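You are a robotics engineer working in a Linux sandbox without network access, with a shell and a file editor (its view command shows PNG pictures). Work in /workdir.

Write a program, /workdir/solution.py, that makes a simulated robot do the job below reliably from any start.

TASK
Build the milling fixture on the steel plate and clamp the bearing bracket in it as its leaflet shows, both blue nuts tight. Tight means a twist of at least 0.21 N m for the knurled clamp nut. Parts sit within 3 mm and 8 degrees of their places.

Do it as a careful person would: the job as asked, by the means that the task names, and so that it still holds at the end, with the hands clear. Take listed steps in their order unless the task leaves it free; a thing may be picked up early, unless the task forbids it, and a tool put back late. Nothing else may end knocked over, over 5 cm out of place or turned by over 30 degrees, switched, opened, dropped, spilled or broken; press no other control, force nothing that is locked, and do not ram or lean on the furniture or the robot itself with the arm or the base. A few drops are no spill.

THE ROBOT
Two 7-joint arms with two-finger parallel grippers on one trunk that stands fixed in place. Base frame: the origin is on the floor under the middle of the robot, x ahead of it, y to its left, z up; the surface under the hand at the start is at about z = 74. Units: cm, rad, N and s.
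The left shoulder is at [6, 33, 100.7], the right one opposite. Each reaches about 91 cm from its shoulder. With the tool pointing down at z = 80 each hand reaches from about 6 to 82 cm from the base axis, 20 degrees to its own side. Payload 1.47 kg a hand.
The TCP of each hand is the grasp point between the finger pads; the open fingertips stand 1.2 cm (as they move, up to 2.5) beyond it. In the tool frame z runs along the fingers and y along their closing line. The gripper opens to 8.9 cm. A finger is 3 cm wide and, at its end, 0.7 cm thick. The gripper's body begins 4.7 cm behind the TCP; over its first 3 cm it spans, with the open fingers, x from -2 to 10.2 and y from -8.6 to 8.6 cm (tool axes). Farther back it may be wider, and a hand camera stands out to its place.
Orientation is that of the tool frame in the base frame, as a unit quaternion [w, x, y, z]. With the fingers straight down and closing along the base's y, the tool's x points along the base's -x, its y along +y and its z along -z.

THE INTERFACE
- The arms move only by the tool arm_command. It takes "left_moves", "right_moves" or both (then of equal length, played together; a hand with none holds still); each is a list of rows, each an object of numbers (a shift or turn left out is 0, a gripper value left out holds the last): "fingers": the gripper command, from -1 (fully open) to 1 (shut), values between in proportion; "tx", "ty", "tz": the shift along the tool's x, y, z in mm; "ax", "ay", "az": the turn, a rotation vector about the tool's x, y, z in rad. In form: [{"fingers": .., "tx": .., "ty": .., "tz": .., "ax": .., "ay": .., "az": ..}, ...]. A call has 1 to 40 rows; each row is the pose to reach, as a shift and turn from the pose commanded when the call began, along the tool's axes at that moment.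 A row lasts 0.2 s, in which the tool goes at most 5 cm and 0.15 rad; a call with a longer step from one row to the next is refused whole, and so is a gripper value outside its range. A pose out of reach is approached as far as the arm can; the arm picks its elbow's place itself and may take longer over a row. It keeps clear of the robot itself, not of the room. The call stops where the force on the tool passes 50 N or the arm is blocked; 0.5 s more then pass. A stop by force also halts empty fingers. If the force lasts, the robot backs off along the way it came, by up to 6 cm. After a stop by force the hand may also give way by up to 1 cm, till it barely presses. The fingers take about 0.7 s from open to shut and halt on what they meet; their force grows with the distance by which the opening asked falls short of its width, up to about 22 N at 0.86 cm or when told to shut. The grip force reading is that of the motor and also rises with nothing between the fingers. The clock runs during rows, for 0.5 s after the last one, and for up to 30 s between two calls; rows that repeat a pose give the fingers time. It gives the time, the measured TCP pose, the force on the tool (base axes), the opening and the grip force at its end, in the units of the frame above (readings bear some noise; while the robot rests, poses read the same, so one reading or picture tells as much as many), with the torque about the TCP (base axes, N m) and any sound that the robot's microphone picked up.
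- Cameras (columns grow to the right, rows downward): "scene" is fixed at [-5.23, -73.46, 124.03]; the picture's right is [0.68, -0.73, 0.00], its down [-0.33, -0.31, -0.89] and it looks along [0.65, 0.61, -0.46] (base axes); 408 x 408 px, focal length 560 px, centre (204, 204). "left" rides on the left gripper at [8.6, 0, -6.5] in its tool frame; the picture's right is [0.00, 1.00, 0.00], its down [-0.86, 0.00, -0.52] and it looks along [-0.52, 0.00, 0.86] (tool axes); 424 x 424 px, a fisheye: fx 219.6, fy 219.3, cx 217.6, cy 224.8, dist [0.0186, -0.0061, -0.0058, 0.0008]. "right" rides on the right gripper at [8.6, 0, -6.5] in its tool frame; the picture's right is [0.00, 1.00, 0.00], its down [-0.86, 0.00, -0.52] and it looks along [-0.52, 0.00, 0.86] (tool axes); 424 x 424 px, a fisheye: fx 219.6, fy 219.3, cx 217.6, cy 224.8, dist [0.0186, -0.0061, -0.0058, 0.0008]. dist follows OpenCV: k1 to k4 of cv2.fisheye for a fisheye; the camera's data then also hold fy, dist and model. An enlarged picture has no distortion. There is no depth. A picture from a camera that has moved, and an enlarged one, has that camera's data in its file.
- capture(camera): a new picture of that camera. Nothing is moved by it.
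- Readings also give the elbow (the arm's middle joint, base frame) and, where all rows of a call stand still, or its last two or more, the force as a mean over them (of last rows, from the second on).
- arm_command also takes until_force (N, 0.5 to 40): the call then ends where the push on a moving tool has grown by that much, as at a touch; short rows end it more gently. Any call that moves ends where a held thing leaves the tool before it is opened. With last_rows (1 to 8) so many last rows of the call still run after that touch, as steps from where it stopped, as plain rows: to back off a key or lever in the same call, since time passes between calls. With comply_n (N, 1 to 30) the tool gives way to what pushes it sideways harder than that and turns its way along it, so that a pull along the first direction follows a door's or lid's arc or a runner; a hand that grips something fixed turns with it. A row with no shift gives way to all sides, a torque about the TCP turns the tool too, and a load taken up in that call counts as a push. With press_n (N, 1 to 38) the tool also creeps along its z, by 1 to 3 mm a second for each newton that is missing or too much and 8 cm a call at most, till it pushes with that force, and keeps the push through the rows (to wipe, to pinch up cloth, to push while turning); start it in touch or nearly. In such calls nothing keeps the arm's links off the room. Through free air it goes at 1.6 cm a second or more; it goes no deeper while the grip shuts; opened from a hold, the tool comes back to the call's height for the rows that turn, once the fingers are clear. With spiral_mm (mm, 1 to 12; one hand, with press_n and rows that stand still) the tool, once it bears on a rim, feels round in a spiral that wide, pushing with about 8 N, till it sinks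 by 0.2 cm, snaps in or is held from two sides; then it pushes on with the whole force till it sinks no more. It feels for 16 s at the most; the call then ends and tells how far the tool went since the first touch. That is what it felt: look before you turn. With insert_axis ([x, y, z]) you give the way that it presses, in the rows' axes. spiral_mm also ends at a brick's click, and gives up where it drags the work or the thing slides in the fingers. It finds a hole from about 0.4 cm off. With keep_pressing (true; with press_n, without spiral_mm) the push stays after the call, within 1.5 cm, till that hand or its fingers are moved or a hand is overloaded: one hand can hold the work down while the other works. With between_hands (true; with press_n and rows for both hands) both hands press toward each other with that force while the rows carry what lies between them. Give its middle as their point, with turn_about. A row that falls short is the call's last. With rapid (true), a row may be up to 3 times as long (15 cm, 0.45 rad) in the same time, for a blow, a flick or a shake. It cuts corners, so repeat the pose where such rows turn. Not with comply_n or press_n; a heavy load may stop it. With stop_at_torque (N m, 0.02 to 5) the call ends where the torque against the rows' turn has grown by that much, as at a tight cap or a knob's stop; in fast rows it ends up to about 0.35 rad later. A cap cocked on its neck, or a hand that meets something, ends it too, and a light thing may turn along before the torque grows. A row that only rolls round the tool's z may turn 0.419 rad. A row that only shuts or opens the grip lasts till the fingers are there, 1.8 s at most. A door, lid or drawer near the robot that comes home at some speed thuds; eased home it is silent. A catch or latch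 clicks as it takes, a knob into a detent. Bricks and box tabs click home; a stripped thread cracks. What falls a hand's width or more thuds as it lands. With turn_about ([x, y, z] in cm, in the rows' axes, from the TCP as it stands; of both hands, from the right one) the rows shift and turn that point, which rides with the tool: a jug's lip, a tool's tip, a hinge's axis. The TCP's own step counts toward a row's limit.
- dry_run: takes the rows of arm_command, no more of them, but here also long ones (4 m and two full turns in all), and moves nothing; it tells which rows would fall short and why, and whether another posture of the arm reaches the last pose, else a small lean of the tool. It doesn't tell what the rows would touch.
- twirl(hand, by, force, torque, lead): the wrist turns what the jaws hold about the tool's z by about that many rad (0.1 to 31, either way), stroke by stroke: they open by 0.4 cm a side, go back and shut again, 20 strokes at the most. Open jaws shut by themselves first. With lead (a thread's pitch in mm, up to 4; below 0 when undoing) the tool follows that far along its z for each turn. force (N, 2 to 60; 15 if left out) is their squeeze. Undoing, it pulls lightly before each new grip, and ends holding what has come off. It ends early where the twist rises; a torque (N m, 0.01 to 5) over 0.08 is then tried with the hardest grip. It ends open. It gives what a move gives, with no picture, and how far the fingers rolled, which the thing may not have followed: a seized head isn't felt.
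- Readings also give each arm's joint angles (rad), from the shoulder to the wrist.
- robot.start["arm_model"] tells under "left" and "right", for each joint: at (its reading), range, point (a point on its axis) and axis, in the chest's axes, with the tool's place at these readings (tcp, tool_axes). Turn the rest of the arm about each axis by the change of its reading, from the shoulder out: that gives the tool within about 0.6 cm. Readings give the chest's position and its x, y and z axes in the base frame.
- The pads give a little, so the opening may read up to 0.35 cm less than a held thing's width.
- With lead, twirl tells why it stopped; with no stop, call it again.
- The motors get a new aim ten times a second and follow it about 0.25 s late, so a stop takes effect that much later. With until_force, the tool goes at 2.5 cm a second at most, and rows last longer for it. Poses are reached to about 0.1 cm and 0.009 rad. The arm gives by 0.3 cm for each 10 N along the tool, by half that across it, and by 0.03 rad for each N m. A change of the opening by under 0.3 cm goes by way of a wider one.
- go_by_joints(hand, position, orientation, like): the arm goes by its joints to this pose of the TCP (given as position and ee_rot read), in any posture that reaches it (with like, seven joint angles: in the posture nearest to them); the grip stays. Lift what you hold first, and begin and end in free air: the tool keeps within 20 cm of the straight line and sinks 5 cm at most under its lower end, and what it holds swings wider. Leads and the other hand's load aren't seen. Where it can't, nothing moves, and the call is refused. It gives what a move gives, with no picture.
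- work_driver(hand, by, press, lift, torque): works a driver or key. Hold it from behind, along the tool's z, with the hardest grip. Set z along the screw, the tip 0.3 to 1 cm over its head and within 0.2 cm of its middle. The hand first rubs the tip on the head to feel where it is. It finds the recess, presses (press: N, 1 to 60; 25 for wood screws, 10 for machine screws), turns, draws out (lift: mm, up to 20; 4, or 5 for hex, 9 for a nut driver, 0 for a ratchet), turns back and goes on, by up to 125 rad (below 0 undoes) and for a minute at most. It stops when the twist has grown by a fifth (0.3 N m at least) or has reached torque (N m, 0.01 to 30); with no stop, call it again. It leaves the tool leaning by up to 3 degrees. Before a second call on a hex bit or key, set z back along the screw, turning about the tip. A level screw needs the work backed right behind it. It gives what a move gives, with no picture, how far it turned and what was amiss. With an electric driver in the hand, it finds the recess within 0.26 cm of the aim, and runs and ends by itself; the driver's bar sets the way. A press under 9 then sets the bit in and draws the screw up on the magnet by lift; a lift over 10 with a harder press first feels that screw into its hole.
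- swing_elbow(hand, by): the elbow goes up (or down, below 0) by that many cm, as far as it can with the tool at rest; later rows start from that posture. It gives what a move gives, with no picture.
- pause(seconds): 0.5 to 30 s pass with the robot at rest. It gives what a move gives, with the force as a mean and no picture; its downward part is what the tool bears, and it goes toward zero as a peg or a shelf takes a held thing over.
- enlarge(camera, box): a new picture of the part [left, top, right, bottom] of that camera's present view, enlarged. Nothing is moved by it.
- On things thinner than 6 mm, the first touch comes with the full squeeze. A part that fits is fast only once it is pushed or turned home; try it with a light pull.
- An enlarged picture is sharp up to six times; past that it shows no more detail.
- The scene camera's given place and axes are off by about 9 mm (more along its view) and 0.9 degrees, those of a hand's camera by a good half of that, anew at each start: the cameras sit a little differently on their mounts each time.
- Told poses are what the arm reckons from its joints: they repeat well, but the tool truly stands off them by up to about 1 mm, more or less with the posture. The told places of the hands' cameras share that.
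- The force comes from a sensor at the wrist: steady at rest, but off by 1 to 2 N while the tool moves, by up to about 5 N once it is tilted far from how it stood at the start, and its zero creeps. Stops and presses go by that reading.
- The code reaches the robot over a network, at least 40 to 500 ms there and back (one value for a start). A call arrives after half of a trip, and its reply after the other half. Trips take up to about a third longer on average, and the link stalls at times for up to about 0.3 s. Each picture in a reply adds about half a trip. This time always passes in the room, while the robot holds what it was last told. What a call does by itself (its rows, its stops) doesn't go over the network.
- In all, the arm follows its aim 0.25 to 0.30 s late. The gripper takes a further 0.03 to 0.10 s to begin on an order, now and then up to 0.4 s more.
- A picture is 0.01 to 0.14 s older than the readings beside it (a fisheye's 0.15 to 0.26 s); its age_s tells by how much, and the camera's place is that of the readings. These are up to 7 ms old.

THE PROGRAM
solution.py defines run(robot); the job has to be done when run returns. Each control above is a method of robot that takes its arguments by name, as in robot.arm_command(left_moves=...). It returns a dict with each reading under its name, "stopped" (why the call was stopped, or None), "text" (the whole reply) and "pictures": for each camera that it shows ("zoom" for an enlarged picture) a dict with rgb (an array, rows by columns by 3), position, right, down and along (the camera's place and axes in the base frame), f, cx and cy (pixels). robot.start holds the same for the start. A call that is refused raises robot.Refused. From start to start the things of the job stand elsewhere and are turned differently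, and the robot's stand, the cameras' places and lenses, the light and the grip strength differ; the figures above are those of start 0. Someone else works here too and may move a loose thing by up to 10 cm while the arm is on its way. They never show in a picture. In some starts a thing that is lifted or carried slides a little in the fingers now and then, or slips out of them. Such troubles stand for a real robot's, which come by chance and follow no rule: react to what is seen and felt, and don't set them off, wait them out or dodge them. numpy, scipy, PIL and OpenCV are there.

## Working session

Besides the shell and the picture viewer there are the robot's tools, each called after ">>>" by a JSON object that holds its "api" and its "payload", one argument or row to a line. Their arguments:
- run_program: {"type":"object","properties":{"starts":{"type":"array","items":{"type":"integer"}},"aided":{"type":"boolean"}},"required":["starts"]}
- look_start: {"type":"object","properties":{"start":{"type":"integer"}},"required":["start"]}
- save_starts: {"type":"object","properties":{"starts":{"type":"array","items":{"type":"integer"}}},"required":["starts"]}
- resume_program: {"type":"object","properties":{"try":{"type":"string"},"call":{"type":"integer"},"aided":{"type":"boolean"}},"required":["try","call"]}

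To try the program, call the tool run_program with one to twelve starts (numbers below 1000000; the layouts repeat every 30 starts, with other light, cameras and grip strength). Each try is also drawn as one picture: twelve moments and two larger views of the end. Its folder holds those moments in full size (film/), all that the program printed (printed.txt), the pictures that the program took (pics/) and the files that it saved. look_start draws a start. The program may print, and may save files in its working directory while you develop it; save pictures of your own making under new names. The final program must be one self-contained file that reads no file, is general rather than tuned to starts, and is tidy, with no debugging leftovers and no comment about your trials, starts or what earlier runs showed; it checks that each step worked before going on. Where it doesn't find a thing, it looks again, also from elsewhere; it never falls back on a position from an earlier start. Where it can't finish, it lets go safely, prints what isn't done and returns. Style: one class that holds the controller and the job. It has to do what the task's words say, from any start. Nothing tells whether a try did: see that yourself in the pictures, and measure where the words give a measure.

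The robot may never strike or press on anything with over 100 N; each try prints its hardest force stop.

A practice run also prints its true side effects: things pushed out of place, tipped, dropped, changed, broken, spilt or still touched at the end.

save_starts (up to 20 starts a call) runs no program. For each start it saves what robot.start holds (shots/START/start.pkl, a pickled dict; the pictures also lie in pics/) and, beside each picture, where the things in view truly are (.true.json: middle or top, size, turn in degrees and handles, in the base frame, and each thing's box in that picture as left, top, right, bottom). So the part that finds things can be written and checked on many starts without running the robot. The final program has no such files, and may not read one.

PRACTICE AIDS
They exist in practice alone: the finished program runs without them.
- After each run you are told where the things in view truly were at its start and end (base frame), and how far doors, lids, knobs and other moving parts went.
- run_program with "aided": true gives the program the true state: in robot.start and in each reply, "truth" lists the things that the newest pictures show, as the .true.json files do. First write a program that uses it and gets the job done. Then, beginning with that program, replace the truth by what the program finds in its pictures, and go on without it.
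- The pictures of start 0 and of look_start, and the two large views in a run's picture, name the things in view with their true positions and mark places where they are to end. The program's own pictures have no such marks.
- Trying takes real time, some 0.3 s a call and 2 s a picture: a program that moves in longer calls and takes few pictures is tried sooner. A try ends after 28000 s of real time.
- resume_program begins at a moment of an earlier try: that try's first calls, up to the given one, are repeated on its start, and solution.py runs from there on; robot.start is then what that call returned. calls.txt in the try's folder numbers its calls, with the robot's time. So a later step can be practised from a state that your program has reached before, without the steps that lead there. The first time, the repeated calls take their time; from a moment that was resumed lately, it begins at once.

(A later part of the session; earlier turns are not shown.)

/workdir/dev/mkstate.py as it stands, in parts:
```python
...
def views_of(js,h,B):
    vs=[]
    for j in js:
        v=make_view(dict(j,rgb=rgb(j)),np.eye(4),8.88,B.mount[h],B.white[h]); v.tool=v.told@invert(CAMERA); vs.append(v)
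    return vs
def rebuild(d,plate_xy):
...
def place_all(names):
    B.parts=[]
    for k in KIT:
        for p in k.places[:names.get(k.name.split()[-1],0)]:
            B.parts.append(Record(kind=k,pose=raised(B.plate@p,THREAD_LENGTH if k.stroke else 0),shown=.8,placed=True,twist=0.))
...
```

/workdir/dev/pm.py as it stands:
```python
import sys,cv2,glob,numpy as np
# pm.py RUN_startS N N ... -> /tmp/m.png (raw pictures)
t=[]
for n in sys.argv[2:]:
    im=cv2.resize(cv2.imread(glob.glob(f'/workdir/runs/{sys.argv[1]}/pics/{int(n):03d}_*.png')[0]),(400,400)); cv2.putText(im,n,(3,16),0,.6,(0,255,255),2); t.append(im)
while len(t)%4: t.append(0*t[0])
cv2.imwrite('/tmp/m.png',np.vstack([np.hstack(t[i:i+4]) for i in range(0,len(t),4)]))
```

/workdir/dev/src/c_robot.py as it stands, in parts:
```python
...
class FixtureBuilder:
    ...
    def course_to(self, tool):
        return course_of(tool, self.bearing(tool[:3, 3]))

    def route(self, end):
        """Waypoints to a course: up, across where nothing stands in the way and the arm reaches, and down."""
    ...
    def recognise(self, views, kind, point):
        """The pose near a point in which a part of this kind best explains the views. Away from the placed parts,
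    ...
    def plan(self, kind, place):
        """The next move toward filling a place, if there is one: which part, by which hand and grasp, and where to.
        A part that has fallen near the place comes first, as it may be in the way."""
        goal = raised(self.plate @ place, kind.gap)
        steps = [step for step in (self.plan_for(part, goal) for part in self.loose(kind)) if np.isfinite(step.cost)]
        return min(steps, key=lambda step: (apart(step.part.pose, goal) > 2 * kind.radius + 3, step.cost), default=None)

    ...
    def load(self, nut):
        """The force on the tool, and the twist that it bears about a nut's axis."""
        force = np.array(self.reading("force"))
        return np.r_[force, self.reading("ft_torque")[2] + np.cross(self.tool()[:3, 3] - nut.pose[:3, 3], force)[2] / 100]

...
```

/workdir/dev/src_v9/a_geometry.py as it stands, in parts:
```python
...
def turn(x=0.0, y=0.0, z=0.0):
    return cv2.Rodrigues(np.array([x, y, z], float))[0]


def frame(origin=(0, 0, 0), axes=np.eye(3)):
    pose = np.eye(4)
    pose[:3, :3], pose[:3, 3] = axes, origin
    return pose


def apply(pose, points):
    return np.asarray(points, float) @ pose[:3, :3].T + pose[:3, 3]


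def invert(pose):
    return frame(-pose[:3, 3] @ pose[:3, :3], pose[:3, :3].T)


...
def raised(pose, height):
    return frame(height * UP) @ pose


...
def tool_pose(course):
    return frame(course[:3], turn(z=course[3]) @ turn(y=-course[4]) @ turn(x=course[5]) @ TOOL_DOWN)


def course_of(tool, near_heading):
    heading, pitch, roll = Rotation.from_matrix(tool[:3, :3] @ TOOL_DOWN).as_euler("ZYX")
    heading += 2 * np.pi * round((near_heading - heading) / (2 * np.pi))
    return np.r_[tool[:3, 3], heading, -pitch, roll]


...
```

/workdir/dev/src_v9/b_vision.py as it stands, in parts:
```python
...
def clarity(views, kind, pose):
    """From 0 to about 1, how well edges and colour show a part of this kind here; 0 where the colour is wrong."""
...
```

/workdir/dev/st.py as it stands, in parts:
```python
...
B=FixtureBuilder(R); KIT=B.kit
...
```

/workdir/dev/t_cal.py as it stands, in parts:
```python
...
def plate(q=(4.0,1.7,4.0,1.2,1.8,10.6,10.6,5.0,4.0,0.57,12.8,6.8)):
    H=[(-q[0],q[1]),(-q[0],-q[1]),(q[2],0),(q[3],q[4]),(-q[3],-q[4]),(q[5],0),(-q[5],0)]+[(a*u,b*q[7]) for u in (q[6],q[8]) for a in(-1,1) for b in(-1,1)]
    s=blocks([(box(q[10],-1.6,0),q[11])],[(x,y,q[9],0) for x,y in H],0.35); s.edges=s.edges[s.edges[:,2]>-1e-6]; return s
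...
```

View /tmp/m.png

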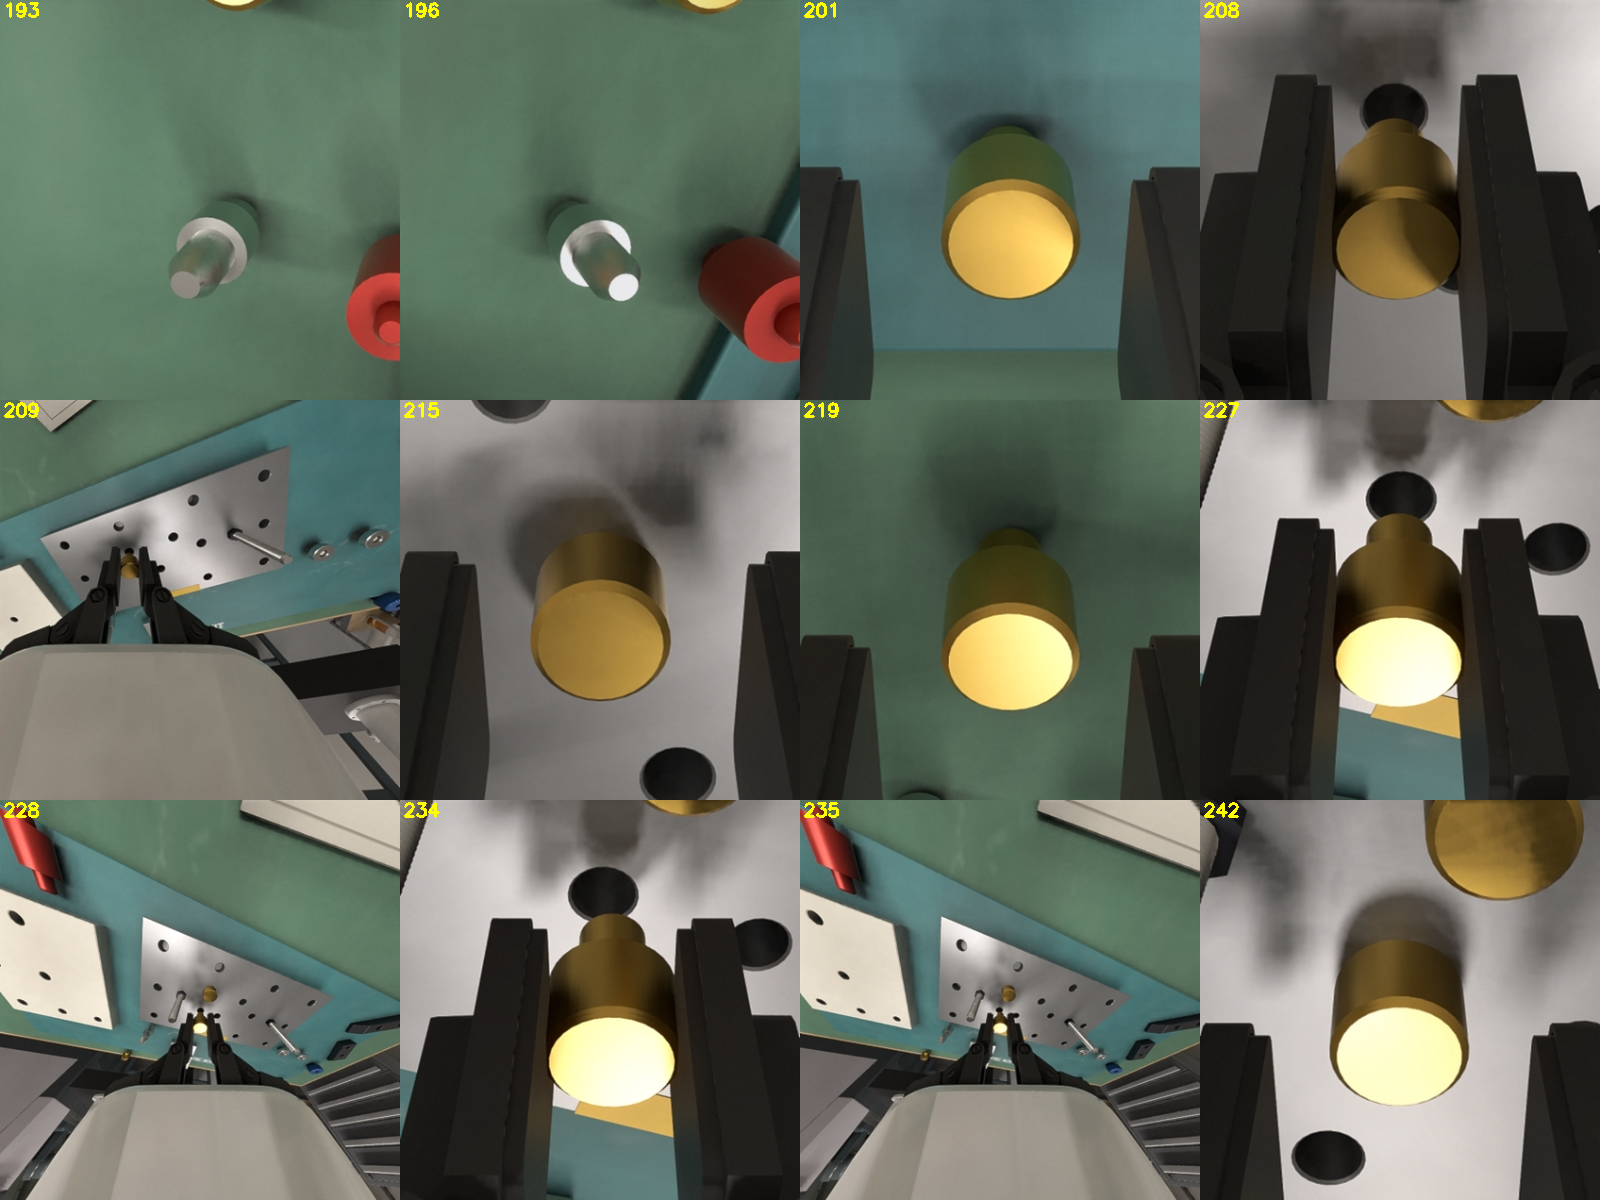

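```bash
cd /workdir; rm -f /tmp/m.png; N=$(ls runs/025_start426/pics | grep 'png$' | cut -d_ -f1 | sort -n | awk '$1+0>=249' | head -4 | tr '\n' ' '); echo $N; python3 dev/pm.py 025_start426 $N; for n in $N; do python3 -c "
import json,glob;j=json.load(open(glob.glob('runs/025_start426/pics/%03d_*.json'%$n)[0]));print($n,j['position'])"; done
```

```text
249 264 267 270
249 [37.86, 26.26, 79.19]
264 [53.78, 12.88, 104.74]
267 [53.71, 2.95, 104.74]
270 [55.11, 0.37, 93.46]
```

View /tmp/m.png

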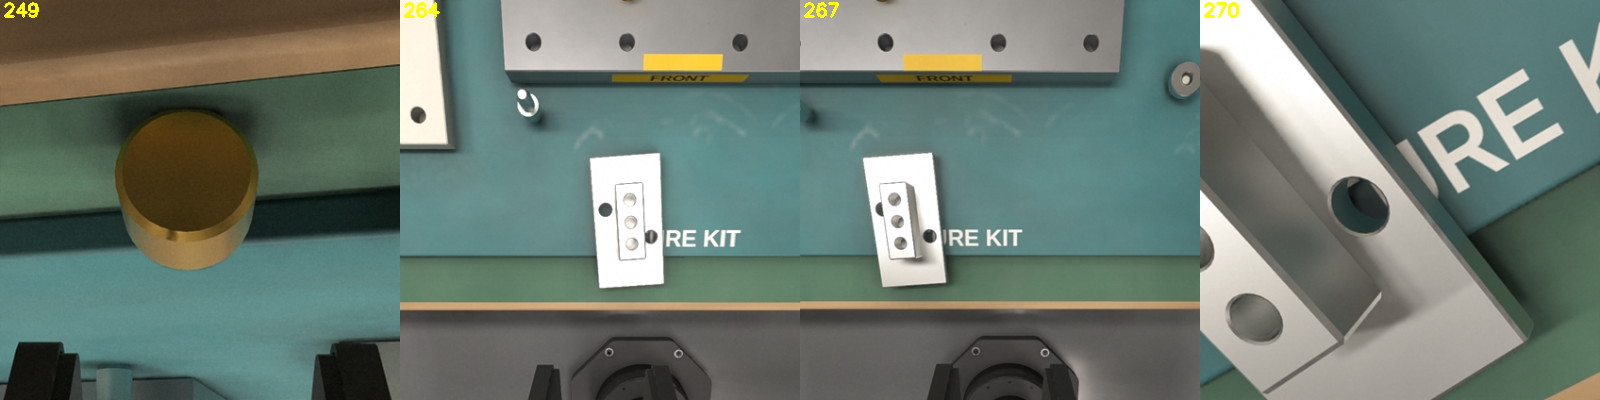

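```bash
cd /workdir/dev; cat > t_426.py <<'E'
from mkstate import *
d='/workdir/runs/025_start426'; P=rebuild(d,(72,7)); print('plate',B.plate[:3,3])
place_all(dict(pad=2)); k=KIT[0]
N={int(os.path.basename(j['file']).split('_')[0]):j for j in P}
near=[n for n,j in N.items() if n<200 and np.linalg.norm(np.array(j['position'][:2])-(49.6,23.4))<12 and j['position'][2]<97]; print(near)
vs=views_of([N[n] for n in near[:2]],'left',B); p=B.recognise(vs,k,np.array([49.6,23.4,75.3])); print('pad',p[:3,3],p[:3,2],clarity(vs,k,p))
for name,c in (('bracket',(54.7,10.6,76.9)),('pin',(62.9,18.1,77.3))):
    kk=[x for x in KIT if x.name.endswith(name)][0]; B.parts.append(Record(kind=kk,pose=frame(c,turn(z=np.radians(4))),shown=.8,placed=False,twist=0.))
part=Record(kind=k,pose=p,shown=.8,placed=False,twist=0.); B.parts.append(part); B.hand='left'
s=B.plan(k,k.places[2]); print(s.hand,s.cost,course_of(s.tool,0),None if s.rest is None else s.rest[:3,3])
B.hand=s.hand; B.held=part; part.grip=invert(s.grasp); part.width=s.width; B.readings[s.hand+'_gripper_width']=s.width
B.commanded[s.hand]=B.course_to(raised(s.tool,3))
w=B.route(B.course_to(raised(s.target,1.5)))
for c in w: print(np.round(c,2),'part uv',np.round(apply(invert(B.plate)@tool_pose(c)@part.grip,(0,0,0)),1))
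E
timeout 300 python3 t_426.py
```

```text
plate [71.99  6.99 76.8 ]
[121, 124]
pad [49.65 23.57 74.9 ] [-0.97  0.23  0.  ] 0.9261472796257925
right 5.363209742753363 [47.75 24.04 76.88 -0.21  0.87 -0.02] [56.96 -0.95 76.1 ]
[47.75 24.04 79.88 -0.21  0.87 -0.02] part uv [-16.5 -22.4   1.1]
[47.75 24.04 82.88 -0.21  0.87 -0.02] part uv [-16.5 -22.4   4.1]
[47.75 24.04 83.88 -0.21  0.87 -0.02] part uv [-16.5 -22.4   5.1]
[58.35 -2.35 83.88 -0.79 -0.7   0.  ] part uv [  8.  -15.    5.1]
[58.35 -2.35 83.07 -0.79 -0.7   0.  ] part uv [  8.  -15.    4.3]
[58.35 -2.35 79.57 -0.79 -0.7   0.  ] part uv [  8.  -15.    0.8]
```

```bash
cd /workdir; md5sum solution.py dev/solution_v9_clean.py runs/025_start4{20,49}/solution.py; grep -nE "^(import|from) " solution.py; grep -cE "open\(|pickle|truth|DEBUG" solution.py; grep -h "slipped" runs/025_start*/printed.txt | sort | uniq -c; grep -h "Twist" runs/025_start*/printed.txt
```

```text
714201e38777b4cd7af43c79c1e0dc57  solution.py
714201e38777b4cd7af43c79c1e0dc57  dev/solution_v9_clean.py
714201e38777b4cd7af43c79c1e0dc57  runs/025_start420/solution.py
714201e38777b4cd7af43c79c1e0dc57  runs/025_start449/solution.py
8:from contextlib import suppress
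9:from itertools import product
10:from types import SimpleNamespace as Record
12:import cv2
13:import numpy as np
14:from scipy.spatial.transform import Rotation
0
      2 Trying again: the bearing bracket slipped out of the fingers.
      1 Trying again: the clamp nut slipped out of the fingers.
      1 Trying again: the locating pin slipped out of the fingers.
      1 Trying again: the rest pad slipped out of the fingers.
Twist measured on the nuts (N m): 0.40, 0.33.
Twist measured on the nuts (N m): 0.40, 0.35.
Twist measured on the nuts (N m): none.
Twist measured on the nuts (N m): 0.32, 0.32.
Twist measured on the nuts (N m): 0.36, 0.34.
Twist measured on the nuts (N m): 0.40, 0.36.
Twist measured on the nuts (N m): 0.42, 0.35.
Twist measured on the nuts (N m): 0.39, 0.34.
Twist measured on the nuts (N m): 0.33, 0.31.
Twist measured on the nuts (N m): 0.35, 0.31.
Twist measured on the nuts (N m): 0.44, 0.36.
Twist measured on the nuts (N m): 0.36, 0.35.
```

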